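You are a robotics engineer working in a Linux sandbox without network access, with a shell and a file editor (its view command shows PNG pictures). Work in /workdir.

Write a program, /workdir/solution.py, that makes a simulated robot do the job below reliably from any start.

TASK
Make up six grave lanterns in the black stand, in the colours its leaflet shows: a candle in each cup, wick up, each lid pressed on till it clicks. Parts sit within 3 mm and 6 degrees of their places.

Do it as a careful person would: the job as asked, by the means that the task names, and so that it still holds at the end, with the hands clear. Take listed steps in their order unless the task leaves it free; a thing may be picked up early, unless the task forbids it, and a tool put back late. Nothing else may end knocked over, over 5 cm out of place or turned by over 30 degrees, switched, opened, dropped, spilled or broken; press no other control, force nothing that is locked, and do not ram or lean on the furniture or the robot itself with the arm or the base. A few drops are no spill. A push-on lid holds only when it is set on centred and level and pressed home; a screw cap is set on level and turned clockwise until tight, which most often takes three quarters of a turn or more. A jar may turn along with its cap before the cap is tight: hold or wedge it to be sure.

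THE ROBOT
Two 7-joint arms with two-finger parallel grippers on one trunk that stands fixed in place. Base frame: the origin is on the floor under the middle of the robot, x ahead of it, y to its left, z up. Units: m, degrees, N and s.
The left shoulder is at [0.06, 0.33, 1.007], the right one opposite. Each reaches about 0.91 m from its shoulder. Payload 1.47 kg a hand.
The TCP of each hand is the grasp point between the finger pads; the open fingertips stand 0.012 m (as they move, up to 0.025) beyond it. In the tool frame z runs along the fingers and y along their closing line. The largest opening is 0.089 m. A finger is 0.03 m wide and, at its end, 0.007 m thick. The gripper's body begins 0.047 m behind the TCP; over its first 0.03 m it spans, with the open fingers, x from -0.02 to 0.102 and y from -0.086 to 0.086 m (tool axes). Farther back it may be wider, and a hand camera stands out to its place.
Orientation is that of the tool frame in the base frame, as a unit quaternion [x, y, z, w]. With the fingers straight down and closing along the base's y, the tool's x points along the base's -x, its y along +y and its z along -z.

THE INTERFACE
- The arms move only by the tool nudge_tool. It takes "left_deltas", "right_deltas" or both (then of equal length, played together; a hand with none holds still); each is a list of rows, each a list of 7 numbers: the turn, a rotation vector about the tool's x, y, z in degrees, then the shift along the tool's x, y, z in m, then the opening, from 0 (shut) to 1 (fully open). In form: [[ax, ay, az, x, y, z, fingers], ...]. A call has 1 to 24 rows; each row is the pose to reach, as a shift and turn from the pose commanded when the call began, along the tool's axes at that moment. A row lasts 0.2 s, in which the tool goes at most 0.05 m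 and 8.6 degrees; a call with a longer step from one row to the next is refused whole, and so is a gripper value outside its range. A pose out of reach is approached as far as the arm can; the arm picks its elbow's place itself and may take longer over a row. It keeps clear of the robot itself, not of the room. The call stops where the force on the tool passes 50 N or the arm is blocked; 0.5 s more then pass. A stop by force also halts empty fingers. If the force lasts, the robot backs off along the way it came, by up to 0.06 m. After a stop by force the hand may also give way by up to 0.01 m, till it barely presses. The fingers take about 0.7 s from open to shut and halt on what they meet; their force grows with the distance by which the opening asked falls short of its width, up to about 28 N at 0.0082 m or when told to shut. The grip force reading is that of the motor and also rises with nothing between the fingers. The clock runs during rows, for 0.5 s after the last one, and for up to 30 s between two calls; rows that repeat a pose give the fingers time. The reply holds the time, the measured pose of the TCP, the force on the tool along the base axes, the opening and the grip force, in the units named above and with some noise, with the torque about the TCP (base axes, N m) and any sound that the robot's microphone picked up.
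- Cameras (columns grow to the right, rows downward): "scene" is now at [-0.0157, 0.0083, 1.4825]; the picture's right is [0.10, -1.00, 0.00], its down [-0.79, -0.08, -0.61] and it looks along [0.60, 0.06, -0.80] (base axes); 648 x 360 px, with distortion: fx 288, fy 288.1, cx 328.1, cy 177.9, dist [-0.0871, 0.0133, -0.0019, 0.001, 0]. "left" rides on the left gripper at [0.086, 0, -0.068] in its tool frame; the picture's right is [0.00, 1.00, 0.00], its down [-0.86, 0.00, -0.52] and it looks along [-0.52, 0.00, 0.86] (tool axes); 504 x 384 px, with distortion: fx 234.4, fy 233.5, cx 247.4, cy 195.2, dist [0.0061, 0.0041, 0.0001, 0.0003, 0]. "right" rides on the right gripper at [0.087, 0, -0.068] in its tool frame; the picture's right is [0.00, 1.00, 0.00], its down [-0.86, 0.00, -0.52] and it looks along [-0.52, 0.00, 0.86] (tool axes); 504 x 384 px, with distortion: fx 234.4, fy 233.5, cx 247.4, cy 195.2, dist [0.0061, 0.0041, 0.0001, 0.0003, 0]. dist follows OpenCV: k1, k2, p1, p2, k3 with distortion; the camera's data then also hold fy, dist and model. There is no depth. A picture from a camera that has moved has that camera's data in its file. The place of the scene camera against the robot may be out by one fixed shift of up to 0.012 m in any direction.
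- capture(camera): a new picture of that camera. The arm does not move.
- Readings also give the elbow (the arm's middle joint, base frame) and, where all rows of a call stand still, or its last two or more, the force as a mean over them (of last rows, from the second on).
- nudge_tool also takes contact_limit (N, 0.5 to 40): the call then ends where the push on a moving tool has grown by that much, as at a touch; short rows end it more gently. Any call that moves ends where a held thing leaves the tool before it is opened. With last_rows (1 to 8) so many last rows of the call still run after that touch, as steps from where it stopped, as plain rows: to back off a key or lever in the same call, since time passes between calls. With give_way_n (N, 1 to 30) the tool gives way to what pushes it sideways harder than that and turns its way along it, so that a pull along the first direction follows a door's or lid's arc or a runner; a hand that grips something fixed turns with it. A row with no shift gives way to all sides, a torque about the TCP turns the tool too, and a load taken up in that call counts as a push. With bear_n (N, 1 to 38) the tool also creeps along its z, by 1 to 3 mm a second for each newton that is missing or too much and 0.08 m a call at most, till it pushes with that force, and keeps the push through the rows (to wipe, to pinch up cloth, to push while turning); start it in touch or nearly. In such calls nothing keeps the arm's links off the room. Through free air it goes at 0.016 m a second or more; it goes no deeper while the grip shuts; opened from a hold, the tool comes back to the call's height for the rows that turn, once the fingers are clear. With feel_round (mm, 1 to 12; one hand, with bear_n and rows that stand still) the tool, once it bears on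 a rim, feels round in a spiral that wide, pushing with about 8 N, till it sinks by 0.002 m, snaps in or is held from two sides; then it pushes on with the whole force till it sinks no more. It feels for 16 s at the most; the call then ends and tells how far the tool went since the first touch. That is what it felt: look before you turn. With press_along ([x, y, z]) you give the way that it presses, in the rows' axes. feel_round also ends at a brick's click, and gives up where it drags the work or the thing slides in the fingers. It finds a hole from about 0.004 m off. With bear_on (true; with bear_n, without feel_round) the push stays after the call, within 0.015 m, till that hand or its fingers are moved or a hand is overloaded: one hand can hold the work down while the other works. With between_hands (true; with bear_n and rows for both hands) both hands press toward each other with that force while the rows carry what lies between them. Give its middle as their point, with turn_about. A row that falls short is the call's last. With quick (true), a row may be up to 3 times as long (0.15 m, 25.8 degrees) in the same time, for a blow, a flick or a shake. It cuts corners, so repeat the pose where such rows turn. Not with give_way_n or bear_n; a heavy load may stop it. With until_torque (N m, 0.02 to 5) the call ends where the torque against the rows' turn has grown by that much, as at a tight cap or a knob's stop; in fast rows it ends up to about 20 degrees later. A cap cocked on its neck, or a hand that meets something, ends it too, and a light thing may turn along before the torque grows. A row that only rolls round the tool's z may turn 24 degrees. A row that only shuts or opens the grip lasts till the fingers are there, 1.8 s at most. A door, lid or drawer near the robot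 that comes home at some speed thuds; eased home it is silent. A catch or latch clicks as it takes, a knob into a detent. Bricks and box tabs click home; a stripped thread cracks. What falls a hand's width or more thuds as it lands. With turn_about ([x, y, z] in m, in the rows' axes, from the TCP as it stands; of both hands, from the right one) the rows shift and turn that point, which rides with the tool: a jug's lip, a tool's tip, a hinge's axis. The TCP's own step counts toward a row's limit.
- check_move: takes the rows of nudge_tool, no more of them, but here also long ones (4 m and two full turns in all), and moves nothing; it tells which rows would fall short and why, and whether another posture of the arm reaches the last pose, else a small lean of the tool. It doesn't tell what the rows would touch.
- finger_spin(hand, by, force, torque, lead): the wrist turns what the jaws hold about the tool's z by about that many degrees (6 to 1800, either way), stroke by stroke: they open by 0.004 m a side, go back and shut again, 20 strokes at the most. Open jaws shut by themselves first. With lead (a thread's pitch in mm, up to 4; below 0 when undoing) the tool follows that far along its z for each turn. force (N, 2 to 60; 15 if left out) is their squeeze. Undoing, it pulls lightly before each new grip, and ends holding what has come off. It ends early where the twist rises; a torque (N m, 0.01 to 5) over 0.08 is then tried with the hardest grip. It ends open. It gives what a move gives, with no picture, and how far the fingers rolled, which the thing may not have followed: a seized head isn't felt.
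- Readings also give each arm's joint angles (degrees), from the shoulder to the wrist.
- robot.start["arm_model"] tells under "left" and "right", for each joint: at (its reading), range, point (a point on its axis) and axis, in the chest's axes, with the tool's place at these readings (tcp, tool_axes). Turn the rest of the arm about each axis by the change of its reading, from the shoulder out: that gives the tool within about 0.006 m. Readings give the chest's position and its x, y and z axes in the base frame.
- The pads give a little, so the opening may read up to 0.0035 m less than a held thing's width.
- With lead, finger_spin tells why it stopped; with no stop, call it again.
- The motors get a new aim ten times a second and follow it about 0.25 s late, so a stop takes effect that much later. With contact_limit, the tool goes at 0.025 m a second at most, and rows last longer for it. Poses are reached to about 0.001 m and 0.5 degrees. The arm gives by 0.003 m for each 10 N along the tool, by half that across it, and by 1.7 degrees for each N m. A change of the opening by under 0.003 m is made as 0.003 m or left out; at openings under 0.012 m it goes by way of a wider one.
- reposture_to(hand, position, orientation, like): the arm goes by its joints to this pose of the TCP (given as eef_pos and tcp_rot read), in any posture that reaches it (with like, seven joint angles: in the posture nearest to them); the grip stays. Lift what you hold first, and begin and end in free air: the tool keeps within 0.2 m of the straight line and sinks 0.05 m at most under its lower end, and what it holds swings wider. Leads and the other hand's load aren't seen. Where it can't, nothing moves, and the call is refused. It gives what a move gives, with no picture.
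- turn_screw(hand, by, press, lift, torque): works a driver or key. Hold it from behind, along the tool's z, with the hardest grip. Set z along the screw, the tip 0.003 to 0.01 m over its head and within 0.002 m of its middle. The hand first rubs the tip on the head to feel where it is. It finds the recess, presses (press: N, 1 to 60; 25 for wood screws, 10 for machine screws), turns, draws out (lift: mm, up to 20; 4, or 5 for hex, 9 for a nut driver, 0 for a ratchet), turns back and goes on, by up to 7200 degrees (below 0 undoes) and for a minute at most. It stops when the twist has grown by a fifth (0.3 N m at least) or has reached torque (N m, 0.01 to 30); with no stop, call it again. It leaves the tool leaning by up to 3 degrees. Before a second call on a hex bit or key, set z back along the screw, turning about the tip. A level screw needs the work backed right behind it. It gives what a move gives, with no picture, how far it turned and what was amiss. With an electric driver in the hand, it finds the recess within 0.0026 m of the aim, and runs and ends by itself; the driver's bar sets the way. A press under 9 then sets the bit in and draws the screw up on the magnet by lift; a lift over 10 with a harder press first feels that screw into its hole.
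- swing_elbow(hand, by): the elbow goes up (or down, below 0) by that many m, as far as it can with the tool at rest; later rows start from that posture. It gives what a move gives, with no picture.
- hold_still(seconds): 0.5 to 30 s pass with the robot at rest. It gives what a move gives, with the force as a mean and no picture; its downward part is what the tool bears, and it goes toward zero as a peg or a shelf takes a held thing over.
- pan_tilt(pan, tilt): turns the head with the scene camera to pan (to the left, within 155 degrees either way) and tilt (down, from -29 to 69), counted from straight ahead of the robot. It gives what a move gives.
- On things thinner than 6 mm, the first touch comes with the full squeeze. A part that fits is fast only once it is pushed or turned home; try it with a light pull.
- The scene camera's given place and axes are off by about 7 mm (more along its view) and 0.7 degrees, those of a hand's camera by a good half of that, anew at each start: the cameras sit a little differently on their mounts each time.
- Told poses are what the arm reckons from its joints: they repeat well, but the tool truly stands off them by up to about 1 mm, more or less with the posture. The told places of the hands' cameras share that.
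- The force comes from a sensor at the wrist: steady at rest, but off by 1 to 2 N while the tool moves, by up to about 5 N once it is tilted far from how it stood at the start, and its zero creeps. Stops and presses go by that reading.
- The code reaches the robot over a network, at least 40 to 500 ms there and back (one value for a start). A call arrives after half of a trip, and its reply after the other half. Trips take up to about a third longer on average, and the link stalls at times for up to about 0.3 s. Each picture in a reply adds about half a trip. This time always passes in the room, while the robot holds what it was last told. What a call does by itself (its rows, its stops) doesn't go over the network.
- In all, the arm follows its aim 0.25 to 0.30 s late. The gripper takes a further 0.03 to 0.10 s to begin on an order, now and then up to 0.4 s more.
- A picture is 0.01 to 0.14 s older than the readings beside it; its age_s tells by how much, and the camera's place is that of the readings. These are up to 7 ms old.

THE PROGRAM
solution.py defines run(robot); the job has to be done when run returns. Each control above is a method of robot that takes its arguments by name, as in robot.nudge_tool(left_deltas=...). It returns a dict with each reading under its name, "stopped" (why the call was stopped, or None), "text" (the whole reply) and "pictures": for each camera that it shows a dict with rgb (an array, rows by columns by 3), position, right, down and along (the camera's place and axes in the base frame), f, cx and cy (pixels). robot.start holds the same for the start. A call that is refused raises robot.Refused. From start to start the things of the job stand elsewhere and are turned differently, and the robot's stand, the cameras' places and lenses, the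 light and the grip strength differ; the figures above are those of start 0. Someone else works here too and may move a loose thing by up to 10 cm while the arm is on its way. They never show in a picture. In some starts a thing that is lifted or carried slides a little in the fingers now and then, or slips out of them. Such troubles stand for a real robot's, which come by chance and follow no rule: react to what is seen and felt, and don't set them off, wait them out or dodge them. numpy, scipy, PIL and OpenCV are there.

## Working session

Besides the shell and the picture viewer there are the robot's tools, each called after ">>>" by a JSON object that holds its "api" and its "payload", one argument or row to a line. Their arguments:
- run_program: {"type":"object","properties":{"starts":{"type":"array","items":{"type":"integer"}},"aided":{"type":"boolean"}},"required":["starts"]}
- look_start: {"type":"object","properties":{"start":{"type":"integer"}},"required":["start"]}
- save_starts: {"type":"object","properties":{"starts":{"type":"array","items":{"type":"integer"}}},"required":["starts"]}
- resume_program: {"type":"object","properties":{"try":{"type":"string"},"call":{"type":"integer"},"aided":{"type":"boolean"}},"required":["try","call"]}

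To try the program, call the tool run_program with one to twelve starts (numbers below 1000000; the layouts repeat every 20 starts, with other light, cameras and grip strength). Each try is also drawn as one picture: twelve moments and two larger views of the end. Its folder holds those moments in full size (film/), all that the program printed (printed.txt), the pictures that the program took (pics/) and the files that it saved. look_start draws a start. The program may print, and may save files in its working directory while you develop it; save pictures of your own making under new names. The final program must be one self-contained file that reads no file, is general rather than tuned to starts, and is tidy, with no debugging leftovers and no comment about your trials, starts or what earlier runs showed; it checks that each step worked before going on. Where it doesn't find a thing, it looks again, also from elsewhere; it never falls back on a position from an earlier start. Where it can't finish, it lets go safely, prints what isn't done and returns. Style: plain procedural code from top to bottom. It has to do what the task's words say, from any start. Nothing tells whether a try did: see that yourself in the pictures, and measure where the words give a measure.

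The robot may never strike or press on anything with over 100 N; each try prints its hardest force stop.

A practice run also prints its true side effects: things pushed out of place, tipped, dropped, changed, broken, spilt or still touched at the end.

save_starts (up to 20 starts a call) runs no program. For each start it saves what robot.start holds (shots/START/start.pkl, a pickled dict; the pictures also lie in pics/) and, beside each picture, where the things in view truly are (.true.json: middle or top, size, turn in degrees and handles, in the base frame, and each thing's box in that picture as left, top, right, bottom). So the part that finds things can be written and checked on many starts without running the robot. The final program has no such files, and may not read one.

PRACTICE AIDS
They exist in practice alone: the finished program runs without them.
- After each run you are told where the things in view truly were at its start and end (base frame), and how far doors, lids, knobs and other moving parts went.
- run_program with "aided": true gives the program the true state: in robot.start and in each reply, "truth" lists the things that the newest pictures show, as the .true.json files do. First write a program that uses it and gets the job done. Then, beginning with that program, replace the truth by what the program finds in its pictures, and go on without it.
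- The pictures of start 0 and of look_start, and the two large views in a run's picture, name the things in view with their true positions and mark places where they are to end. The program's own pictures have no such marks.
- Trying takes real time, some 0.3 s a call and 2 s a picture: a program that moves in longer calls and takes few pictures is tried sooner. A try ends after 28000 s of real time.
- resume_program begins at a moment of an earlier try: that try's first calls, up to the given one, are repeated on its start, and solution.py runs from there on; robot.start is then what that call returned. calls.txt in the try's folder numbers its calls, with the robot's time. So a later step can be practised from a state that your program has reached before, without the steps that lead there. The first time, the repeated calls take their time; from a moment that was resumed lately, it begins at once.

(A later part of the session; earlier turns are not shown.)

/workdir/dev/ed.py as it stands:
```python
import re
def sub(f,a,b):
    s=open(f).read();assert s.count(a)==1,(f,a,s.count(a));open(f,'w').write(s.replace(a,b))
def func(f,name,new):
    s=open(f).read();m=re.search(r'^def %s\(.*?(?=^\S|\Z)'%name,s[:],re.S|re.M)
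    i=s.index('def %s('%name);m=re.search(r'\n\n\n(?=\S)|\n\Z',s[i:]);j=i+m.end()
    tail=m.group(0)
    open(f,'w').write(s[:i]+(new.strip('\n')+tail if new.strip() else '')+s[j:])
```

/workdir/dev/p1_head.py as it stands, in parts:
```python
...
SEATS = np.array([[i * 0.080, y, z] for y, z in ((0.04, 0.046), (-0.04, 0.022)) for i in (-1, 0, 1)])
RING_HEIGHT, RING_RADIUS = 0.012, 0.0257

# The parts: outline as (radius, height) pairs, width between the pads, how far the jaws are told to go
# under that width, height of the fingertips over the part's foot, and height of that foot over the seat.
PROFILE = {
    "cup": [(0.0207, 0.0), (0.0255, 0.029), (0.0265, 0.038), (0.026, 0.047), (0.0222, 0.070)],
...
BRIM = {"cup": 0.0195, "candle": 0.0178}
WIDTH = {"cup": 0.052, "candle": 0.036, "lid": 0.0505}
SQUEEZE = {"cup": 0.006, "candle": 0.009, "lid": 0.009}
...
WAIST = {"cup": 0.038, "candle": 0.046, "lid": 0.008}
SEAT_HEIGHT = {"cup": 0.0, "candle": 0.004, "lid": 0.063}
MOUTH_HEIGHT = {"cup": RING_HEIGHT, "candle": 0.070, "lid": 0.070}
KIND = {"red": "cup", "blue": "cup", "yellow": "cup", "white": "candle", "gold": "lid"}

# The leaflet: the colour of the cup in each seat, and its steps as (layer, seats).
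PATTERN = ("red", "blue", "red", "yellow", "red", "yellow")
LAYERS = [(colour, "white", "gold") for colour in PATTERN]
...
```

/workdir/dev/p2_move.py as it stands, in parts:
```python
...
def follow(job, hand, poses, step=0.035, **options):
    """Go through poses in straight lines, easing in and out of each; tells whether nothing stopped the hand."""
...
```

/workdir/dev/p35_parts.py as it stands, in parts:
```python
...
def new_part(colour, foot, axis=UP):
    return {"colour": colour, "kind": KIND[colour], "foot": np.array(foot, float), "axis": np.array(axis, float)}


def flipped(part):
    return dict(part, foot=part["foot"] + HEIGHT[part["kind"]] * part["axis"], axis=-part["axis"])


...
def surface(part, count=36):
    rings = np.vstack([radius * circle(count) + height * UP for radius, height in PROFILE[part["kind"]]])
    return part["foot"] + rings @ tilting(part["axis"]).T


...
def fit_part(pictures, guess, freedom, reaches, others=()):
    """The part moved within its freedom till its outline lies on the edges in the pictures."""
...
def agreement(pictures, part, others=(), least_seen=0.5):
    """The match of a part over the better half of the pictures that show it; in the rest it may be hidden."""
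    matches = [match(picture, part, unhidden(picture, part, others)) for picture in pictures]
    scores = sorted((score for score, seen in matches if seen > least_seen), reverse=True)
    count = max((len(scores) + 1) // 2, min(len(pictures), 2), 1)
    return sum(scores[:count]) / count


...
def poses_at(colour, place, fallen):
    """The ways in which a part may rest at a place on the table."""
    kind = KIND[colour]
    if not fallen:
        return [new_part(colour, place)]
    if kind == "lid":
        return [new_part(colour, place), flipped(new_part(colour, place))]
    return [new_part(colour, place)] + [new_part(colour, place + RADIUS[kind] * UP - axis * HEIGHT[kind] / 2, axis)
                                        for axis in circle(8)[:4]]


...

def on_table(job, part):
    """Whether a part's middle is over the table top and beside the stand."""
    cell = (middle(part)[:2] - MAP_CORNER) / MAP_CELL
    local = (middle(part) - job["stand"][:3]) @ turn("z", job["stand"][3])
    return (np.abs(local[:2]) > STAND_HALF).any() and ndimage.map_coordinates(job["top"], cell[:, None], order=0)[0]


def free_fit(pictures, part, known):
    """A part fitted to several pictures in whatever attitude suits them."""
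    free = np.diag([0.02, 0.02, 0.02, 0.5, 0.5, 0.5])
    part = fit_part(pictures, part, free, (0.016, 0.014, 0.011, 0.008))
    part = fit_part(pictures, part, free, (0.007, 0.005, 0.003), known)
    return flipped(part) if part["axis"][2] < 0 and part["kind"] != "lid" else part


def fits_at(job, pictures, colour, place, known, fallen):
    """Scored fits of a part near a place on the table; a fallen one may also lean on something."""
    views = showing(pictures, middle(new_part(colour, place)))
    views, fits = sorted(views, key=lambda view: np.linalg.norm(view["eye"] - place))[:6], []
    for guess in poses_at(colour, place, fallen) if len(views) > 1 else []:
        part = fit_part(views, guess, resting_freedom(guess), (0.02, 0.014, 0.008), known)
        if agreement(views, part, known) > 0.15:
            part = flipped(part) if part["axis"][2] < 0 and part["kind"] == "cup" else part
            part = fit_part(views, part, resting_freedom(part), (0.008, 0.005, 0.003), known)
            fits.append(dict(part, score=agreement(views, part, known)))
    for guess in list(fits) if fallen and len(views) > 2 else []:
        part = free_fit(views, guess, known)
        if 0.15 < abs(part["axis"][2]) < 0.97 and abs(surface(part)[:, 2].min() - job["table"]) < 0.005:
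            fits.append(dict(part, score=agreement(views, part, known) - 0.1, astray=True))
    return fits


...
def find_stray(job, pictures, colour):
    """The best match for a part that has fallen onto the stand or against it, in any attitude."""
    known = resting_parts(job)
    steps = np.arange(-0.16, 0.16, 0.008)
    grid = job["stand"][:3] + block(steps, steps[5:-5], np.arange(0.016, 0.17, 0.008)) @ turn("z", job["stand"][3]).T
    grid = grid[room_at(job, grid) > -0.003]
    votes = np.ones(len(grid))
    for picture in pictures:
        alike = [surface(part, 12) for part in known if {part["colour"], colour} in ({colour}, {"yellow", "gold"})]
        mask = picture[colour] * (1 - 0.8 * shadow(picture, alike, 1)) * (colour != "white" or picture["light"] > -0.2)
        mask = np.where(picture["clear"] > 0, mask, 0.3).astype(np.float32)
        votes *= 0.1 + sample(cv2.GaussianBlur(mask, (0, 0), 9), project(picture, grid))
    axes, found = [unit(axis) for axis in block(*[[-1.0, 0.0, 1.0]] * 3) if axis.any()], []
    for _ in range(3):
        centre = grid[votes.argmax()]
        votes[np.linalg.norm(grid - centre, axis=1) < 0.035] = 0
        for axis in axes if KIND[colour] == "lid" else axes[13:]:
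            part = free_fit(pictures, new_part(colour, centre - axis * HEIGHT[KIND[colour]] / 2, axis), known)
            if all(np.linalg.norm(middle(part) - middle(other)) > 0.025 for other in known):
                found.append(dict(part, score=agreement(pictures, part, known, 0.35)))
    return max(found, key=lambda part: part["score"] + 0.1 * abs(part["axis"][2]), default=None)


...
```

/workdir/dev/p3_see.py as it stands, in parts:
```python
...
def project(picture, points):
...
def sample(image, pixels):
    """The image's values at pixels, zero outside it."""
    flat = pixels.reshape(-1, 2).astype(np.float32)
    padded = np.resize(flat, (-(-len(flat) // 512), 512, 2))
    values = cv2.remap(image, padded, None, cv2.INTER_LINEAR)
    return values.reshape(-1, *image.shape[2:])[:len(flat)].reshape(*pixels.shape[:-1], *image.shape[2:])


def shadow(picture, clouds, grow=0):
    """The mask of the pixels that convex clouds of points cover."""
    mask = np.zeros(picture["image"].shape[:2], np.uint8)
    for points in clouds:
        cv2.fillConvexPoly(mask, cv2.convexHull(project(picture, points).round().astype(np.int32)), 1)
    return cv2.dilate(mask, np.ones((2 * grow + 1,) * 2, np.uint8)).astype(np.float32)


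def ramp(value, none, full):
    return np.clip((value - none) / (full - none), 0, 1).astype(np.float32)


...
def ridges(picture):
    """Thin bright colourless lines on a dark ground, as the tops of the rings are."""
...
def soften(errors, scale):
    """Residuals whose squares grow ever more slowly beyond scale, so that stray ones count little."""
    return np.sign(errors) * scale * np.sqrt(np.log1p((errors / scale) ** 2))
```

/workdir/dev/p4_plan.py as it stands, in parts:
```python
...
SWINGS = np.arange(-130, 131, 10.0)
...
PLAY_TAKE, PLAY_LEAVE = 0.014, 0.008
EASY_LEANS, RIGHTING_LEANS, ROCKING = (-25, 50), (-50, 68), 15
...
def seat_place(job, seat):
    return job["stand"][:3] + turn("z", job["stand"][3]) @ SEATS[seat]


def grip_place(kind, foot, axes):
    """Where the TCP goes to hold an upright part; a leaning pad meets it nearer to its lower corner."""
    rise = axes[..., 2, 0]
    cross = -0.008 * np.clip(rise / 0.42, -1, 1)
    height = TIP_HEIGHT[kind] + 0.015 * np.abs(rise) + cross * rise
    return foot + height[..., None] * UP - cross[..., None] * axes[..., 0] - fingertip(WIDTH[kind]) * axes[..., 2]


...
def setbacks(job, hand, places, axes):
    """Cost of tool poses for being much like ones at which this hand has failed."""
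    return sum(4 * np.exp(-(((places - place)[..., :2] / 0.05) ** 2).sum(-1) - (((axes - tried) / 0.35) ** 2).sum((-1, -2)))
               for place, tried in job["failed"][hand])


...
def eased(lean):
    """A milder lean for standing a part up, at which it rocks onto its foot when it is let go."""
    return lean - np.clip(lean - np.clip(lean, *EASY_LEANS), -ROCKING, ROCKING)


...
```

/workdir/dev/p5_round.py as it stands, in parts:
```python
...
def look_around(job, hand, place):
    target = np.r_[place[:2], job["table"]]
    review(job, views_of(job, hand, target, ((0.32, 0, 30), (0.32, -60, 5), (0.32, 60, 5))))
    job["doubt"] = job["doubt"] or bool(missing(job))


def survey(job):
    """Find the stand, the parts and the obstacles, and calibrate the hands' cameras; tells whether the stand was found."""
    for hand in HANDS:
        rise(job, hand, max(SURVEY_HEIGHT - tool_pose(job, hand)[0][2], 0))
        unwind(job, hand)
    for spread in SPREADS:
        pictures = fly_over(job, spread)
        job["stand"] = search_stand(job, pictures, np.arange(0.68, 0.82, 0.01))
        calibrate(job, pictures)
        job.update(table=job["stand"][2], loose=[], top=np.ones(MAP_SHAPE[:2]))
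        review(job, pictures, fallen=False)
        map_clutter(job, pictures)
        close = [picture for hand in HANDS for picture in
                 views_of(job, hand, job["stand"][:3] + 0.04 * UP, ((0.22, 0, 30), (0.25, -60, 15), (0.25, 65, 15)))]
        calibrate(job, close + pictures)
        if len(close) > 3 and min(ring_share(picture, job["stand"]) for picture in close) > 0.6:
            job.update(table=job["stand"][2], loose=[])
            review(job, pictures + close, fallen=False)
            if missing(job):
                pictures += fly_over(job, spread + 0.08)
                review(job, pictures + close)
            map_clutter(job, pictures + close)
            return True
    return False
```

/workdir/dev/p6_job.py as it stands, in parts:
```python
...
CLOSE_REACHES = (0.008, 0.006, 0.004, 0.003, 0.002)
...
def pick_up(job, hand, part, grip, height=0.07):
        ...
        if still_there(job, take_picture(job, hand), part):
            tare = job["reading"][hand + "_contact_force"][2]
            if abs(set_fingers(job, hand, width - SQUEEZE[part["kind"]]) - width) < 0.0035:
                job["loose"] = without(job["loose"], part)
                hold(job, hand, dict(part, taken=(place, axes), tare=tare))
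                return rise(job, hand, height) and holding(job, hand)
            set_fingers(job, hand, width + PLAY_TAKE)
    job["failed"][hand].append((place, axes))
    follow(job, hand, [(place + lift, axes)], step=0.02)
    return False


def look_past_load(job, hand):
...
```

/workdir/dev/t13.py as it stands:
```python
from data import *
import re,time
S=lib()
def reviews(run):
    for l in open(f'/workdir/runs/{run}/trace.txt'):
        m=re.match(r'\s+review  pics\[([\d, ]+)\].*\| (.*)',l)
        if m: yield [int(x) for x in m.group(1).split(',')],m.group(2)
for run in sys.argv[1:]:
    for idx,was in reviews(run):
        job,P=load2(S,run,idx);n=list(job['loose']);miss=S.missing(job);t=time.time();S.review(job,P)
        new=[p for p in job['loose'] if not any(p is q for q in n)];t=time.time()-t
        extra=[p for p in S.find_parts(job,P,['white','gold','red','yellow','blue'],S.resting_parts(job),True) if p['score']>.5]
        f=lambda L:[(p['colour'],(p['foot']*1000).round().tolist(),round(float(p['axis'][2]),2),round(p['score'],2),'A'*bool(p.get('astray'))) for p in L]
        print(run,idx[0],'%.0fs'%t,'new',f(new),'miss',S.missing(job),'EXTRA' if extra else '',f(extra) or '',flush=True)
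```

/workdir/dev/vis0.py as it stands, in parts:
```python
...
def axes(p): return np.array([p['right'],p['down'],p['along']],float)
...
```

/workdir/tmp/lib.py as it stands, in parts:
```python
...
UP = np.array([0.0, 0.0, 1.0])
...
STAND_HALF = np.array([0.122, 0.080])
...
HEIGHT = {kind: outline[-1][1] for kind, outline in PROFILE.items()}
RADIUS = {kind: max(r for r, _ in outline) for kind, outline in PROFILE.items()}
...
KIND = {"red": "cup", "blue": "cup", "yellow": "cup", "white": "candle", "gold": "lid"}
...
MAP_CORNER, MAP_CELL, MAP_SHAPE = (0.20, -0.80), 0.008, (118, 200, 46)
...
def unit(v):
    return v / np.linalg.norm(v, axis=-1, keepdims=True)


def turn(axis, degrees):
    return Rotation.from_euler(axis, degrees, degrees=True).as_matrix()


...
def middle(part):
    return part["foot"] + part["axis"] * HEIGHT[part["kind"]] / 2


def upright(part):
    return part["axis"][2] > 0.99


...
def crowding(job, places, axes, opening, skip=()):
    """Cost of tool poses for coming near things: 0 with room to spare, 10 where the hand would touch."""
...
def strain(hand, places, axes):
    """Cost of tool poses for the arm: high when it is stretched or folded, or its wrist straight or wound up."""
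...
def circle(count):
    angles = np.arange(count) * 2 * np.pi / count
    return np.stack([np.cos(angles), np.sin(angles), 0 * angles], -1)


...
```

```bash
cd /workdir/dev; python - <<'E'
from ed import *
sub('p35_parts.py','''    for guess in list(fits) if fallen and len(views) > 2 else []:
        part = free_fit(views, guess, known)
        if 0.15 < abs(part["axis"][2]) < 0.97 and abs(surface(part)[:, 2].min() - job["table"]) < 0.005:
            fits.append(dict(part, score=agreement(views, part, known) - 0.1, astray=True))
    return fits
''','''    best = max(fits, key=lambda part: part["score"], default=None)
    if fallen and len(views) > 2 and best and 0.3 < best["score"] < 0.95:
        for axis in unit(circle(6) + 0.8 * UP):
            part = free_fit(views, centred(colour, middle(best) + 0.01 * UP, axis), known)
            if 0.2 < abs(part["axis"][2]) < 0.97 and abs(surface(part)[:, 2].min() - job["table"]) < 0.004:
                fits.append(dict(part, score=agreement(views, part, known) ** 2, astray=True))
    return fits
''')
sub('p35_parts.py','''def flipped(part):''','''def centred(colour, centre, axis):
    return new_part(colour, centre - axis * HEIGHT[KIND[colour]] / 2, axis)


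def flipped(part):''')
sub('p35_parts.py','free_fit(pictures, new_part(colour, centre - axis * HEIGHT[KIND[colour]] / 2, axis), known)','free_fit(pictures, centred(colour, centre, axis), known)')
sub('p35_parts.py','''    return [new_part(colour, place)] + [new_part(colour, place + RADIUS[kind] * UP - axis * HEIGHT[kind] / 2, axis)
                                        for axis in circle(8)[:4]]''','''    return [new_part(colour, place)] + [centred(colour, place + RADIUS[kind] * UP, axis) for axis in circle(8)[:4]]''')
func('p35_parts.py','on_table','''
def on_table(job, part):
    """Whether a part's middle is over the table and beside the stand; among other things only a clear match counts."""
    cell = (middle(part)[:2] - MAP_CORNER) / MAP_CELL
    local = (middle(part) - job["stand"][:3]) @ turn("z", job["stand"][3])
    ground = job["top" if part["score"] > 0.8 else "bare"]
    return (np.abs(local[:2]) > STAND_HALF).any() and ndimage.map_coordinates(ground, cell[:, None], order=0)[0] > 0
''')
sub('p5_round.py','''loose=[], top=np.ones(MAP_SHAPE[:2]))''','''loose=[], top=np.ones(MAP_SHAPE[:2]), bare=np.ones(MAP_SHAPE[:2]))''')
sub('p5_round.py','''            job.update(table=job["stand"][2], loose=[])''','''            job.update(table=job["stand"][2], loose=[], bare=job["top"])''')
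E
(timeout 570 python t13.py 029_start47 029_start42 027_start56 027_start61 > ../tmp/a.txt 2>&1 &) ; timeout 560 python t13.py 029_start53 029_start61 021_start53 021_start61 028_start61 > ../tmp/b.txt 2>&1; sleep 10; cat ../tmp/a.txt ../tmp/b.txt | cut -c1-200 | grep -vE "new \[\] miss \[\] +$"
```

```text
029_start47 45 4s new [('white', [446.0, -93.0, 751.0], -0.01, 1.0, ''), ('gold', [457.0, -150.0, 732.0], 1.0, 0.99, ''), ('gold', [448.0, -37.0, 732.0], 1.0, 0.95, '')] miss []  
029_start47 62 3s new [('white', [530.0, -207.0, 751.0], -0.03, 0.99, '')] miss []  
029_start47 76 4s new [('white', [490.0, -67.0, 744.0], 0.57, 0.9, 'A')] miss ['gold'] EXTRA [('gold', [441.0, -34.0, 732.0], 1.0, 1.0, '')]
029_start47 79 5s new [('white', [480.0, 197.0, 732.0], 1.0, 0.92, '')] miss ['gold'] EXTRA [('white', [493.0, -66.0, 751.0], -0.01, 0.83, '')]
029_start47 127 3s new [('white', [531.0, 113.0, 751.0], -0.01, 1.0, '')] miss []  
029_start47 141 5s new [('gold', [436.0, -162.0, 732.0], 1.0, 0.96, ''), ('white', [457.0, -135.0, 751.0], -0.01, 0.96, '')] miss []  
029_start42 45 3s new [('white', [622.0, 245.0, 762.0], 0.0, 0.95, '')] miss []  
029_start42 58 3s new [('gold', [434.0, 99.0, 744.0], 1.0, 1.0, ''), ('white', [476.0, 123.0, 763.0], -0.02, 0.99, '')] miss []  
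029_start42 72 3s new [('white', [525.0, 169.0, 761.0], 0.03, 1.0, '')] miss []  
029_start42 85 5s new [('white', [491.0, -10.0, 763.0], -0.01, 1.0, '')] miss []  
029_start42 99 4s new [('white', [483.0, 116.0, 762.0], 0.0, 1.0, '')] miss []  
027_start56 90 0s new [('gold', [750.0, -227.0, 743.0], 1.0, 0.99, '')] miss []  
027_start61 77 1s new [('gold', [710.0, -162.0, 744.0], 1.0, 0.98, '')] miss []  
029_start53 45 6s new [('white', [516.0, 39.0, 751.0], 0.46, 0.97, 'A'), ('gold', [463.0, -12.0, 737.0], 1.0, 0.67, '')] miss []  
029_start53 61 5s new [('white', [488.0, -85.0, 756.0], -0.02, 0.99, '')] miss []  
029_start53 75 3s new [('white', [563.0, 265.0, 756.0], -0.01, 1.0, '')] miss []  
029_start53 88 5s new [('white', [445.0, 25.0, 756.0], -0.01, 1.0, ''), ('gold', [456.0, -33.0, 738.0], 1.0, 1.0, '')] miss []  
029_start53 102 2s new [('white', [680.0, 275.0, 755.0], 0.01, 1.0, '')] miss []  
029_start53 110 3s new [('white', [614.0, 252.0, 757.0], -0.03, 0.99, '')] miss []  
029_start53 126 2s new [('white', [718.0, -105.0, 754.0], 0.05, 1.0, '')] miss []  
029_start61 45 2s new [('white', [748.0, 263.0, 761.0], 0.02, 1.0, '')] miss []  
029_start61 58 3s new [('white', [501.0, 189.0, 762.0], -0.01, 1.0, '')] miss []  
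029_start61 63 3s new [('white', [486.0, 208.0, 762.0], 0.0, 1.0, '')] miss []  
029_start61 76 3s new [('white', [569.0, -138.0, 762.0], -0.0, 1.0, '')] miss []  
029_start61 93 2s new [('white', [525.0, 215.0, 762.0], -0.01, 1.0, '')] miss []  
029_start61 107 2s new [('white', [718.0, 216.0, 761.0], 0.01, 1.0, '')] miss []  
021_start53 44 6s new [('white', [518.0, -17.0, 756.0], -0.01, 1.0, '')] miss []  
021_start53 79 1s new [('white', [767.0, 406.0, 738.0], 1.0, 0.97, '')] miss []  
021_start53 88 2s new [('white', [549.0, -187.0, 755.0], 0.01, 1.0, '')] miss []  
021_start53 104 5s new [('white', [445.0, -158.0, 756.0], -0.01, 1.0, '')] miss []  
021_start61 19 0s new [('red', [517.0, 188.0, 744.0], 1.0, 0.97, '')] miss []  
021_start61 48 4s new [('white', [500.0, 12.0, 762.0], -0.0, 1.0, '')] miss []  
028_start61 40 1s new [('red', [600.0, 421.0, 769.0], 0.04, 0.99, '')] miss []  
028_start61 48 1s new [('red', [519.0, 267.0, 743.0], 1.0, 0.98, '')] miss []  
028_start61 58 1s new [('white', [694.0, 212.0, 744.0], 1.0, 1.0, '')] miss []  
028_start61 68 4s new [('white', [514.0, 16.0, 743.0], 1.0, 0.98, '')] miss []  
028_start61 78 4s new [('white', [516.0, 55.0, 743.0], 1.0, 0.99, '')] miss [] EXTRA [('white', [770.0, 100.0, 762.0], 0.02, 0.53, '')]
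028_start61 88 3s new [('white', [526.0, 210.0, 743.0], 1.0, 0.96, '')] miss []  
028_start61 98 5s new [('white', [495.0, -42.0, 743.0], 1.0, 0.97, '')] miss []  
```

```bash
cd /workdir/dev; for r in 56 61; do grep -n -B2 -A8 "sight -> None" ../runs/027_start$r/trace.txt | grep -vE "seated|locate" | cut -c1-150 | tail -22; echo; done
```

```text
206-  guarded True left 0.3 [-1.1, -0.5, 0.0] t 978.8 J [-24  59  55  88 -63  57  66]
207:  sight -> None | (0.0,0.0,0.0) m0.00/1.00 pic84 !!
208-recover  right -> None
209-choose_move  2 [0 2] -> right seat0 cost1.1 gold@(809.5,-242.3,743.6) s0.99
210-pick_up  right gold@(809.5,-242.3,743.6) s0.99 [(808.5,-242.8,770.9) h27/l15] -> True | 
211-  sight -> gold@(808.6,-242.5,743.6) s0.99 | (-0.9,-0.2,-0.0) m1.00/1.00 pic85
212-  guarded True left -0.5 [-1.1, -0.6, 0.3] t 999.6 J [-20  77  59  54 -60  59  -1]
213-  sight -> gold@(809.4,-242.1,743.6) s0.99 | (0.8,0.4,0.0) m0.98/1.00 pic86
214-  grip 50.0
215-put_in  right 0 -> True | 
--
225-choose_move  2 [2] -> right seat2 cost2.1 gold@(683.5,-166.5,743.2) s0.96
226-pick_up  right gold@(683.5,-166.5,743.2) s0.96 [(682.4,-166.6,770.4) h5/l15] -> False | !!
227:  sight -> None | (0.0,0.0,0.0) m0.00/1.00 pic89 !!
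228-  look_around  right (682.4,-166.6,770.4) -> None
229-    review  pics[90, 91, 92] -> None | missing [] min 0.99 []
230-recover  right -> None
231-choose_move  2 [2] -> right seat2 cost1.1 gold@(750.0,-227.5,743.1) s0.99
232-pick_up  right gold@(750.0,-227.5,743.1) s0.99 [(750.0,-227.5,767.2) h-62/l0] -> True | 
233-  sight -> gold@(750.6,-226.7,743.1) s0.99 | (0.6,0.7,-0.0) m0.99/1.00 pic93
234-  guarded True left -0.0 [-1.2, -0.3, 0.1] t 1094.8 J [ -9  68  38  54 -38  69  85]
235-  sight -> gold@(750.1,-226.9,743.2) s0.99 | (-0.5,-0.1,0.1) m1.00/1.00 pic94

172-  sight -> gold@(622.3,-150.3,744.0) s0.95 | (-0.0,1.2,0.0) m0.97/1.00 pic74
173-  guarded True left 0.2 [-0.1, 0.4, -0.3] t 695.2 J [-29  54  57 100 -57  53  34]
174:  sight -> None | (0.0,0.0,0.0) m0.00/1.00 pic75 !!
175-recover  right -> None
176-choose_move  2 [0 1 2 3] -> right seat2 cost0.3 gold@(622.3,-150.3,744.0) s0.95
177-pick_up  right gold@(622.3,-150.3,744.0) s0.95 [(622.0,-150.3,769.3) h-12/l5] -> False | !!
178:  sight -> None | (0.0,0.0,0.0) m0.00/1.00 pic76 !!
179-  look_around  right (622.0,-150.3,769.3) -> None
180-    review  pics[77, 78, 79] -> None | missing [] min 0.86 []
181-recover  right -> None
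182-choose_move  2 [0 1 2 3] -> right seat2 cost0.3 gold@(529.8,-116.9,743.5) s0.86
183-pick_up  right gold@(529.8,-116.9,743.5) s0.86 [(529.5,-116.9,768.9) h14/l5] -> True | 
184-  sight -> gold@(530.0,-115.7,743.6) s0.86 | (0.3,1.1,0.1) m0.98/1.00 pic80
185-  guarded True left -0.4 [0.0, 0.5, -0.1] t 734.6 J [-31  44  59 119 -58  46  49]
186-  sight -> gold@(529.8,-115.8,743.8) s0.86 | (-0.3,-0.1,0.2) m1.00/1.00 pic81
```

```bash
cd /workdir/dev; python - <<'E'
from ed import *
sub('p6_job.py','''    follow(job, hand, [(place + lift, axes)], step=0.02)
    return False
''','''    follow(job, hand, [(place + lift, axes)], step=0.02)
    look_around(job, hand, place)
    return False
''')
E
awk 'length>120{print FILENAME":"FNR": "$0}' p*.py; python - <<'E'
import re,ast,glob
src=''.join(open(f).read() for f in ['p1_head.py','p2_move.py','p3_see.py','p35_parts.py','p4_plan.py','p5_round.py','p6_job.py'])
t=ast.parse(src);names=[]
for n in t.body:
    if isinstance(n,ast.FunctionDef):
        names.append(n.name)
        used={x.id for x in ast.walk(n) if isinstance(x,ast.Name) and isinstance(x.ctx,ast.Load)}
        for x in ast.walk(n):
            if isinstance(x,ast.Name) and isinstance(x.ctx,ast.Store) and x.id not in used and x.id!='_': print('unused local',n.name,x.id)
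            if isinstance(x,ast.arg) and x.arg not in used: print('unused arg',n.name,x.arg)
    elif isinstance(n,ast.Assign): names+=[x.id for tt in n.targets for x in ast.walk(tt) if isinstance(x,ast.Name)]
print([n for n in names if len(re.findall(r'\b%s\b'%n,src))<2])
E
```

```text
p35_parts.py:66:     alike = ramp(colours[:, 12:].mean(-1) / (colours[:, :-12].mean(-1) + 1), 0.7, 0.95) if part["colour"] == "white" else 1
p35_parts.py:89:     return np.diag([0.02, 0.02, 0.0005, 0, 0, 0] if abs(part["axis"][2]) > 0.99 else [0.02, 0.02, 0.0005, 0.03, 0.03, 0.5])
p35_parts.py:147:         wick = top + 0.001 * np.arange(1, 9)[:, None, None] * part["axis"] + 0.0005 * np.arange(-11, 12)[:, None] * across
p35_parts.py:170:     return [picture for picture in pictures if sample(picture["clear"], project(picture, point + 0.02 * circle(6))).any()]
p3_see.py:96:         clouds += [place + np.vstack(cloud) @ axes.T for cloud in ([tip, pad], [link, link[[0, 5]] * [1, 0.7, 1], root])]
p3_see.py:153:     flat = np.mean([sample(np.maximum(ridges(picture), 0), project(picture, grid + RING_HEIGHT * UP)) for picture in pictures], 0)
p4_plan.py:50:     return sum(4 * np.exp(-(((places - place)[..., :2] / 0.05) ** 2).sum(-1) - (((axes - tried) / 0.35) ** 2).sum((-1, -2)))
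p4_plan.py:56:     return np.maximum(strain(hand, places, axes), strain(hand, places + lift * UP, axes)) + setbacks(job, hand, places, axes)
p4_plan.py:82:     return {"cost": cost.min(), "hand": hand, "part": part, "grip": (grip_place(part["kind"], part["foot"], axes), axes)}
p4_plan.py:147:     regrip = ((eased(held) - np.clip(held, *EASY_LEANS)) / 9) ** 2 * (np.abs(held) < 168) + ((along - WAIST[kind]) / 0.015) ** 2
p4_plan.py:159:         costs[widths == width] += crowding(job, places[widths == width], axes[widths == width], width + PLAY_TAKE, [part])
p4_plan.py:209:         costs = costs + 2 * (np.abs(SWINGS - SWINGS[swing]) < 35) + (np.linalg.norm(spots - spots[spot], axis=1) < 0.06)[:, None]
p5_round.py:6: SURVEY_VIEWS = ((0.54, 0.14, 24), (0.42, 0.14, 12), (0.66, 0.14, 31), (0.68, 0.42, 33), (0.54, 0.42, 24), (0.42, 0.42, 12))
p5_round.py:118:     """Find the stand, the parts and the obstacles, and calibrate the hands' cameras; tells whether the stand was found."""
p6_job.py:79:     fits = [fit_part([picture], part, scale * freedom, (*wide, *CLOSE_REACHES)) for scale, wide in ((1, ()), (3, (0.016, 0.016, 0.012)))]
p6_job.py:82:     if max(scores) > 0.45 and (np.linalg.norm(middle(seen) - middle(part)) > 0.002 or seen["axis"] @ part["axis"] < 0.9992):
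p6_job.py:134:         return np.r_[seen["foot"][:2], seat_place(job, seat)[2]] if agreement(pictures, seen, others, 0.25) > 0.35 else None
p6_job.py:156:         return 1000 * soften(stand[:3] + SEATS[seats] @ turn("z", stand[3]).T - [found[k] for k in seats], 0.001).ravel()
p6_job.py:332:             if follow(job, taker, [*ways[taker], back]) and follow(job, taker, [(place, axes)], step=0.004, contact_limit=5):
p6_job.py:379:         astray = [part for part in job["loose"] if (part.get("astray") or not upright(part)) and part.get("tries", 0) < 12]
['run']
```

```bash
cd /workdir/dev; python - <<'E'
from ed import *
f='p35_parts.py'
sub(f,'''    alike = ramp(colours[:, 12:].mean(-1) / (colours[:, :-12].mean(-1) + 1), 0.7, 0.95) if part["colour"] == "white" else 1
''','''    grey = colours.mean(-1)
    alike = ramp(grey[:, 12:] / (grey[:, :-12] + 1), 0.7, 0.95) if part["colour"] == "white" else 1
''')
sub(f,'''    return np.diag([0.02, 0.02, 0.0005, 0, 0, 0] if abs(part["axis"][2]) > 0.99 else [0.02, 0.02, 0.0005, 0.03, 0.03, 0.5])
''','''    turns = (0, 0, 0) if abs(part["axis"][2]) > 0.99 else (0.03, 0.03, 0.5)
    return np.diag([0.02, 0.02, 0.0005, *turns])
''')
sub(f,'''        wick = top + 0.001 * np.arange(1, 9)[:, None, None] * part["axis"] + 0.0005 * np.arange(-11, 12)[:, None] * across
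        light = np.log(sample(picture["image"], project(picture, wick))[..., 0] + 6).reshape(2, 4, -1).mean(1)
''','''        wick = top + 0.001 * np.arange(1, 9)[:, None] * part["axis"]
        lines = wick[:, None] + 0.0005 * np.arange(-11, 12)[:, None] * across
        light = np.log(sample(picture["image"], project(picture, lines))[..., 0] + 6).reshape(2, 4, -1).mean(1)
''')
sub(f,'''    return [picture for picture in pictures if sample(picture["clear"], project(picture, point + 0.02 * circle(6))).any()]
''','''    around = point + 0.02 * circle(6)
    return [picture for picture in pictures if sample(picture["clear"], project(picture, around)).any()]
''')
f='p3_see.py'
sub(f,'''        clouds += [place + np.vstack(cloud) @ axes.T for cloud in ([tip, pad], [link, link[[0, 5]] * [1, 0.7, 1], root])]
    return shadow(picture, clouds, 2)
''','''        clouds += [np.vstack([tip, pad]), np.vstack([link, link[[0, 5]] * [1, 0.7, 1], root])]
    return shadow(picture, [place + cloud @ axes.T for cloud in clouds], 2)
''')
sub(f,'''    flat = np.mean([sample(np.maximum(ridges(picture), 0), project(picture, grid + RING_HEIGHT * UP)) for picture in pictures], 0)
''','''    tops = grid + RING_HEIGHT * UP
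    flat = np.mean([sample(np.maximum(ridges(picture), 0), project(picture, tops)) for picture in pictures], 0)
''')
f='p4_plan.py'
sub(f,'''    return sum(4 * np.exp(-(((places - place)[..., :2] / 0.05) ** 2).sum(-1) - (((axes - tried) / 0.35) ** 2).sum((-1, -2)))
               for place, tried in job["failed"][hand])
''','''    cost = 0
    for place, tried in job["failed"][hand]:
        unlike = (((places - place)[..., :2] / 0.05) ** 2).sum(-1) + (((axes - tried) / 0.35) ** 2).sum((-1, -2))
        cost = cost + 4 * np.exp(-unlike)
    return cost
''')
sub(f,'''    return np.maximum(strain(hand, places, axes), strain(hand, places + lift * UP, axes)) + setbacks(job, hand, places, axes)
''','''    worst = np.maximum(strain(hand, places, axes), strain(hand, places + lift * UP, axes))
    return worst + setbacks(job, hand, places, axes)
''')
sub(f,'''    return {"cost": cost.min(), "hand": hand, "part": part, "grip": (grip_place(part["kind"], part["foot"], axes), axes)}
''','''    place = grip_place(part["kind"], part["foot"], axes)
    return {"cost": cost.min(), "hand": hand, "part": part, "grip": (place, axes)}
''')
sub(f,'''    regrip = ((eased(held) - np.clip(held, *EASY_LEANS)) / 9) ** 2 * (np.abs(held) < 168) + ((along - WAIST[kind]) / 0.015) ** 2
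''','''    regrip = ((eased(held) - np.clip(held, *EASY_LEANS)) / 9) ** 2 * (np.abs(held) < 168)
    regrip += ((along - WAIST[kind]) / 0.015) ** 2
''')
sub(f,'''        costs[widths == width] += crowding(job, places[widths == width], axes[widths == width], width + PLAY_TAKE, [part])
''','''        these = widths == width
        costs[these] += crowding(job, places[these], axes[these], width + PLAY_TAKE, [part])
''')
sub(f,'''        costs = costs + 2 * (np.abs(SWINGS - SWINGS[swing]) < 35) + (np.linalg.norm(spots - spots[spot], axis=1) < 0.06)[:, None]
''','''        nearby = np.linalg.norm(spots - spots[spot], axis=1) < 0.06
        costs = costs + 2 * (np.abs(SWINGS - SWINGS[swing]) < 35) + nearby[:, None]
''')
f='p5_round.py'
sub(f,'''(0.66, 0.14, 31), (0.68''','''(0.66, 0.14, 31),
                (0.68''')
sub(f,'''"""Find the stand, the parts and the obstacles, and calibrate the hands' cameras; tells whether the stand was found."""''','''"""Find the stand, parts and obstacles, and calibrate the hands' cameras; tells whether the stand was found."""''')
f='p6_job.py'
sub(f,'''    fits = [fit_part([picture], part, scale * freedom, (*wide, *CLOSE_REACHES)) for scale, wide in ((1, ()), (3, (0.016, 0.016, 0.012)))]
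''','''    fits = [fit_part([picture], part, freedom, CLOSE_REACHES),
            fit_part([picture], part, 3 * freedom, (0.016, 0.016, 0.012, *CLOSE_REACHES))]
''')
sub(f,'''    if max(scores) > 0.45 and (np.linalg.norm(middle(seen) - middle(part)) > 0.002 or seen["axis"] @ part["axis"] < 0.9992):
''','''    slid = np.linalg.norm(middle(seen) - middle(part)) > 0.002 or seen["axis"] @ part["axis"] < 0.9992
    if slid and max(scores) > 0.45:
''')
sub(f,'''        return np.r_[seen["foot"][:2], seat_place(job, seat)[2]] if agreement(pictures, seen, others, 0.25) > 0.35 else None
''','''        shown = agreement(pictures, seen, others, 0.25) > 0.35
        return np.r_[seen["foot"][:2], seat_place(job, seat)[2]] if shown else None
''')
sub(f,'''        return 1000 * soften(stand[:3] + SEATS[seats] @ turn("z", stand[3]).T - [found[k] for k in seats], 0.001).ravel()
''','''        expected = stand[:3] + SEATS[seats] @ turn("z", stand[3]).T
        return 1000 * soften(expected - [found[seat] for seat in seats], 0.001).ravel()
''')
sub(f,'''            if follow(job, taker, [*ways[taker], back]) and follow(job, taker, [(place, axes)], step=0.004, contact_limit=5):
''','''            facing = follow(job, taker, [*ways[taker], back])
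            if facing and follow(job, taker, [(place, axes)], step=0.004, contact_limit=5):
''')
sub(f,'''        astray = [part for part in job["loose"] if (part.get("astray") or not upright(part)) and part.get("tries", 0) < 12]
''','''        astray = [part for part in job["loose"]
                  if (part.get("astray") or not upright(part)) and part.get("tries", 0) < 12]
''')
sub('p1_head.py','''# The parts: outline as (radius, height) pairs, width between the pads, how far the jaws are told to go
# under that width, height of the fingertips over the part's foot, and height of that foot over the seat.
''','''# The parts' outlines as (radius, height) pairs, and the radius of the edge that shows in their tops.
''')
sub('p1_head.py','''WIDTH = {''','''
# Gripping: width between the pads, how far the jaws are told to go under it, height of the fingertips over
# an upright part's foot, and how far from its foot a fallen part is best taken.
WIDTH = {''')
sub('p1_head.py','''SEAT_HEIGHT = {''','''
# Placing: heights over the seat's floor of a part's foot, and of the rim that it goes into or onto.
SEAT_HEIGHT = {''')
sub('p1_head.py','''KIND = {"red": "cup", "blue": "cup", "yellow": "cup", "white": "candle", "gold": "lid"}
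''','')
sub('p1_head.py','''PATTERN = (''','''KIND = {"red": "cup", "blue": "cup", "yellow": "cup", "white": "candle", "gold": "lid"}
PATTERN = (''')
sub('p1_head.py','# The leaflet: the colour of the cup in each seat,','# The leaflet: its parts by colour, the colour of the cup in each seat,')
E
awk 'length>120{print FILENAME":"FNR": "$0}' p*.py; ./build.sh dbg.py x6.py
```

```text
1749 ../solution.py
```

>>> {"api": "run_program", "payload": {
  "starts": [53,47,44,59]
}}

```text
start 53: the program ran to its end; ended at 1197 s after 791 calls; force stops 0; side effects: none; picture: runs/030_start53/film.png
truly, at the start (base frame, m): lantern stand middle [0.629, 0.1, 0.766], turned -85.0 degrees; red lantern cup middle [0.464, 0.361, 0.772], turned -96.0 degrees; wax candle middle [0.675, 0.412, 0.773], turned -17.0 degrees; blue lantern cup middle [0.481, 0.144, 0.772], turned 50.0 degrees; wax candle middle [0.768, 0.407, 0.773], turned -73.0 degrees; red lantern cup middle [0.473, 0.254, 0.772], turned 47.0 degrees; wax candle middle [0.722, -0.129, 0.773], turned 175.0 degrees; yellow lantern cup middle [0.579, 0.445, 0.772], turned -167.0 degrees; wax candle middle [0.552, -0.133, 0.773], turned 55.0 degrees; red lantern cup middle [0.676, 0.291, 0.772], turned -116.0 degrees; wax candle middle [0.583, 0.346, 0.773], turned 58.0 degrees; yellow lantern cup middle [0.479, 0.47, 0.772], turned 113.0 degrees; wax candle middle [0.561, -0.206, 0.773], turned 127.0 degrees; lantern lid middle [0.479, 0.001, 0.751], turned 152.0 degrees; lantern lid middle [0.632, -0.207, 0.751], turned 95.0 degrees; lantern lid middle [0.468, -0.207, 0.751], turned -28.0 degrees
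truly, at the end (base frame, m): lantern stand middle [0.629, 0.1, 0.766], turned -85.0 degrees; red lantern cup middle [0.663, 0.183, 0.818], turned -165.0 degrees; wax candle middle [0.585, 0.177, 0.799], turned -43.0 degrees; blue lantern cup middle [0.669, 0.103, 0.818], turned -64.0 degrees; wax candle middle [0.596, 0.018, 0.799], turned 7.0 degrees; red lantern cup middle [0.676, 0.024, 0.818], turned 52.0 degrees; wax candle middle [0.669, 0.102, 0.823], turned -128.0 degrees; yellow lantern cup middle [0.583, 0.177, 0.794], turned 179.0 degrees; wax candle middle [0.664, 0.183, 0.823], turned 169.0 degrees; red lantern cup middle [0.59, 0.097, 0.794], turned -176.0 degrees; wax candle middle [0.59, 0.097, 0.799], turned -79.0 degrees; yellow lantern cup middle [0.595, 0.017, 0.794], turned 103.0 degrees; wax candle middle [0.675, 0.025, 0.823], turned 121.0 degrees; lantern lid middle [0.475, 0.002, 0.751], turned 152.0 degrees; lantern lid middle [0.632, -0.207, 0.751], turned 95.0 degrees; lantern lid middle [0.468, -0.207, 0.751], turned -28.0 degrees
Not done: lantern 1 of the upper tier lacks its lid; lantern 2 of the upper tier lacks its lid; lantern 3 of the upper tier lacks its lid; lantern 1 of the lower tier lacks its lid; lantern 2 of the lower tier lacks its lid; lantern 3 of the lower tier lacks its lid.
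(565.7,-83.1,773.9) h-128/l-10] -> False |
!! TESTDROP (144.1,-146.4,0.0)
put_in  left 4 -> False | !!
pick_up  right white@(414.4,-49.5,756.0)^[ 1.   -0.04 -0.02] s1.00 [(430.4,-50.2,769.0) h-2/l0] -> False | !!
!! TESTDROP (-163.1,37.3,0.0)
put_in  left 0 -> False | !!
!! TESTDROP (152.1,-96.2,0.0)
put_in  left 2 -> False | !!
pick_up  right white@(491.4,-116.1,755.3)^[ 0.7   0.72 -0.  ] s1.00 [(501.7,-105.5,768.6) h46/l5] -> False | !
!! TESTDROP (-160.6,33.8,0.0)
put_in  left 2 -> False | !!
cpu 59 pics 132

start 47: the program ran to its end; ended at 1158 s after 736 calls; force stops 0; side effects: none; picture: runs/030_start47/film.png
truly, at the start (base frame, m): lantern stand middle [0.629, 0.034, 0.761], turned -107.0 degrees; red lantern cup middle [0.527, 0.319, 0.767], turned -91.0 degrees; wax candle middle [0.827, 0.297, 0.768], turned 41.0 degrees; blue lantern cup middle [0.563, 0.235, 0.767], turned -97.0 degrees; wax candle middle [0.749, 0.389, 0.768], turned -50.0 degrees; red lantern cup middle [0.594, 0.393, 0.767], turned -146.0 degrees; wax candle middle [0.745, -0.254, 0.768], turned 154.0 degrees; yellow lantern cup middle [0.482, 0.223, 0.767], turned -66.0 degrees; wax candle middle [0.527, -0.175, 0.768], turned 91.0 degrees; red lantern cup middle [0.726, 0.234, 0.767], turned 81.0 degrees; wax candle middle [0.431, 0.111, 0.768], turned 24.0 degrees; yellow lantern cup middle [0.651, 0.273, 0.767], turned -115.0 degrees; wax candle middle [0.474, 0.036, 0.768], turned 5.0 degrees; lantern lid middle [0.46, -0.137, 0.746], turned -108.0 degrees; lantern lid middle [0.397, -0.219, 0.746], turned -89.0 degrees; lantern lid middle [0.449, -0.047, 0.746], turned 127.0 degrees
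truly, at the end (base frame, m): lantern stand middle [0.629, 0.034, 0.761], turned -107.0 degrees; red lantern cup middle [0.644, -0.055, 0.813], turned -172.0 degrees; wax candle middle [0.691, 0.1, 0.818], turned 103.0 degrees; blue lantern cup middle [0.667, 0.022, 0.813], turned -85.0 degrees; wax candle middle [0.667, 0.021, 0.818], turned -74.0 degrees; red lantern cup middle [0.691, 0.099, 0.813], turned -146.0 degrees; wax candle middle [0.644, -0.055, 0.818], turned 142.0 degrees; yellow lantern cup middle [0.568, -0.031, 0.789], turned -118.0 degrees; wax candle middle [0.591, 0.044, 0.794], turned 114.0 degrees; red lantern cup middle [0.591, 0.045, 0.789], turned 2.0 degrees; wax candle middle [0.614, 0.121, 0.794], turned -160.0 degrees; yellow lantern cup middle [0.615, 0.121, 0.789], turned -130.0 degrees; wax candle middle [0.569, -0.032, 0.794], turned -8.0 degrees; lantern lid middle [0.46, -0.137, 0.746], turned -108.0 degrees; lantern lid middle [0.397, -0.219, 0.746], turned -89.0 degrees; lantern lid middle [0.449, -0.047, 0.746], turned 127.0 degrees
Not done: lantern 1 of the upper tier lacks its lid; lantern 2 of the upper tier lacks its lid; lantern 3 of the upper tier lacks its lid; lantern 1 of the lower tier lacks its lid; lantern 2 of the lower tier lacks its lid; lantern 3 of the lower tier lacks its lid.
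73.3,-140.3,770.2) h10/l-25] -> False |
!! TESTDROP (-163.7,-64.6,0.0)
put_in  left 5 -> False | !!
pick_up  left white@(561.7,271.8,751.0)^[ 0.6  -0.8  -0.03] s1.00 [(570.6,259.9,763.8) h-53/l5] -> False | !!
!! TESTDROP (81.6,-148.5,0.0)
put_in  left 2 -> False | !!
!! TESTDROP (-68.8,-113.6,0.0)
put_in  right 1 -> False | !!
!! TESTDROP (151.2,-85.3,0.0)
put_in  right 0 -> False | !!
pick_up  right white@(559.7,-145.3,751.4)^[-0.71  0.71 -0.05] s1.00 [(550.8,-136.4,763.4) h-45/l-15] -> False 
cpu 57 pics 120

start 44: the program ran to its end; ended at 1096 s after 721 calls; force stops 0; side effects: none; picture: runs/030_start44/film.png
truly, at the start (base frame, m): lantern stand middle [0.608, 0.042, 0.774], turned -93.0 degrees; red lantern cup middle [0.489, 0.428, 0.78], turned -26.0 degrees; wax candle middle [0.578, 0.407, 0.781], turned -54.0 degrees; blue lantern cup middle [0.703, 0.313, 0.78], turned 130.0 degrees; wax candle middle [0.782, 0.333, 0.781], turned -21.0 degrees; red lantern cup middle [0.493, 0.271, 0.78], turned 6.0 degrees; wax candle middle [0.768, -0.281, 0.781], turned 83.0 degrees; yellow lantern cup middle [0.475, 0.058, 0.78], turned -101.0 degrees; wax candle middle [0.693, -0.266, 0.781], turned 4.0 degrees; red lantern cup middle [0.661, 0.217, 0.78], turned -166.0 degrees; wax candle middle [0.567, 0.229, 0.781], turned -124.0 degrees; yellow lantern cup middle [0.482, 0.179, 0.78], turned -149.0 degrees; wax candle middle [0.448, -0.016, 0.781], turned -157.0 degrees; lantern lid middle [0.43, -0.145, 0.759], turned 160.0 degrees; lantern lid middle [0.499, -0.234, 0.759], turned -69.0 degrees; lantern lid middle [0.544, -0.15, 0.759], turned -140.0 degrees
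truly, at the end (base frame, m): lantern stand middle [0.608, 0.042, 0.774], turned -93.0 degrees; red lantern cup middle [0.643, -0.04, 0.826], turned -79.0 degrees; wax candle middle [0.564, -0.036, 0.807], turned -71.0 degrees; blue lantern cup middle [0.648, 0.04, 0.826], turned 75.0 degrees; wax candle middle [0.651, 0.12, 0.831], turned 58.0 degrees; red lantern cup middle [0.651, 0.12, 0.826], turned -16.0 degrees; wax candle middle [0.648, 0.041, 0.831], turned 120.0 degrees; yellow lantern cup middle [0.572, 0.124, 0.802], turned -90.0 degrees; wax candle middle [0.643, -0.041, 0.831], turned 167.0 degrees; red lantern cup middle [0.568, 0.044, 0.802], turned -129.0 degrees; wax candle middle [0.569, 0.044, 0.807], turned -17.0 degrees; yellow lantern cup middle [0.564, -0.036, 0.802], turned 164.0 degrees; wax candle middle [0.572, 0.125, 0.807], turned -77.0 degrees; lantern lid middle [0.43, -0.145, 0.759], turned 160.0 degrees; lantern lid middle [0.499, -0.234, 0.759], turned -69.0 degrees; lantern lid middle [0.544, -0.15, 0.759], turned -140.0 degrees
Not done: lantern 1 of the upper tier lacks its lid; lantern 2 of the upper tier lacks its lid; lantern 3 of the upper tier lacks its lid; lantern 1 of the lower tier lacks its lid; lantern 2 of the lower tier lacks its lid; lantern 3 of the lower tier lacks its lid.
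 tool; the commanded pose is now the meas
pick_up  left white@(454.6,273.7,763.6)^[ 0.66 -0.75 -0.02] s1.00 [(465.2,261.8,776.5) h-48/l0] -> False | !!
!! TESTDROP (-152.1,-4.4,0.0)
put_in  left 4 -> False | !!
!! TESTDROP (-159.0,-79.9,0.0)
put_in  left 5 -> False | !!
pick_up  left white@(461.2,174.4,763.5)^[ 0.91  0.41 -0.01] s1.00 [(505.4,201.8,782.9) h25/l-25] -> False | !!
!! TESTDROP (-140.6,2.9,0.0)
put_in  left 0 -> False | !!
!! TESTDROP (-57.9,-118.6,0.0)
put_in  right 2 -> False | !!
cpu 52 pics 122

start 59: the program ran to its end; ended at 1266 s after 752 calls; force stops 0; side effects: none; picture: runs/030_start59/film.png
truly, at the start (base frame, m): lantern stand middle [0.586, 0.048, 0.762], turned 89.0 degrees; red lantern cup middle [0.779, 0.403, 0.768], turned -95.0 degrees; wax candle middle [0.619, 0.433, 0.769], turned -4.0 degrees; blue lantern cup middle [0.571, 0.286, 0.768], turned -85.0 degrees; wax candle middle [0.642, 0.334, 0.769], turned -44.0 degrees; red lantern cup middle [0.451, 0.003, 0.768], turned 17.0 degrees; wax candle middle [0.722, 0.048, 0.769], turned 88.0 degrees; yellow lantern cup middle [0.521, 0.395, 0.768], turned -98.0 degrees; wax candle middle [0.89, -0.247, 0.769], turned 54.0 degrees; red lantern cup middle [0.715, 0.171, 0.768], turned -78.0 degrees; wax candle middle [0.492, 0.243, 0.769], turned 170.0 degrees; yellow lantern cup middle [0.435, 0.374, 0.768], turned 2.0 degrees; wax candle middle [0.463, 0.161, 0.769], turned -172.0 degrees; lantern lid middle [0.426, -0.123, 0.747], turned 5.0 degrees; lantern lid middle [0.449, -0.257, 0.747], turned 12.0 degrees; lantern lid middle [0.552, -0.153, 0.747], turned -43.0 degrees
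truly, at the end (base frame, m): lantern stand middle [0.586, 0.048, 0.762], turned 89.0 degrees; red lantern cup middle [0.547, 0.13, 0.814], turned -125.0 degrees; wax candle middle [0.625, -0.032, 0.795], turned 98.0 degrees; blue lantern cup middle [0.545, 0.049, 0.814], turned -109.0 degrees; wax candle middle [0.628, 0.128, 0.795], turned 1.0 degrees; red lantern cup middle [0.544, -0.031, 0.814], turned -30.0 degrees; wax candle middle [0.547, 0.131, 0.819], turned 92.0 degrees; yellow lantern cup middle [0.627, 0.128, 0.79], turned -147.0 degrees; wax candle middle [0.546, 0.048, 0.819], turned 48.0 degrees; red lantern cup middle [0.625, 0.047, 0.79], turned -131.0 degrees; wax candle middle [0.543, -0.031, 0.819], turned 146.0 degrees; yellow lantern cup middle [0.625, -0.032, 0.79], turned -18.0 degrees; wax candle middle [0.625, 0.047, 0.795], turned -48.0 degrees; lantern lid middle [0.419, -0.133, 0.747], turned 10.0 degrees; lantern lid middle [0.449, -0.257, 0.747], turned 12.0 degrees; lantern lid middle [0.552, -0.153, 0.747], turned -43.0 degrees
Not done: lantern 1 of the upper tier lacks its lid; lantern 2 of the upper tier lacks its lid; lantern 3 of the upper tier lacks its lid; lantern 1 of the lower tier lacks its lid; lantern 2 of the lower tier lacks its lid; lantern 3 of the lower tier lacks its lid.
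 left white@(412.1,-15.1,751.3)^[0.74 0.67 0.01] s0.99 [(423.1,-5.2,764.7) h-138/l-5] -> False | !!
!! TESTDROP (159.4,-25.4,0.0)
put_in  left 4 -> False | !!
!! TESTDROP (162.2,55.1,0.0)
put_in  right 5 -> False | !!
pick_up  left white@(455.2,229.9,752.1)^[ 0.98 -0.21 -0.02] s1.00 [(507.1,225.4,771.7) h-12/l-25] -> False | !
!! TESTDROP (-171.1,-38.4,0.0)
put_in  right 1 -> False | !!
pick_up  right white@(727.9,-128.7,753.0)^[-0.64  0.77 -0.04] s1.00 [(697.0,-91.7,764.3) h-50/l10] -> False | 
cpu 48 pics 121
```

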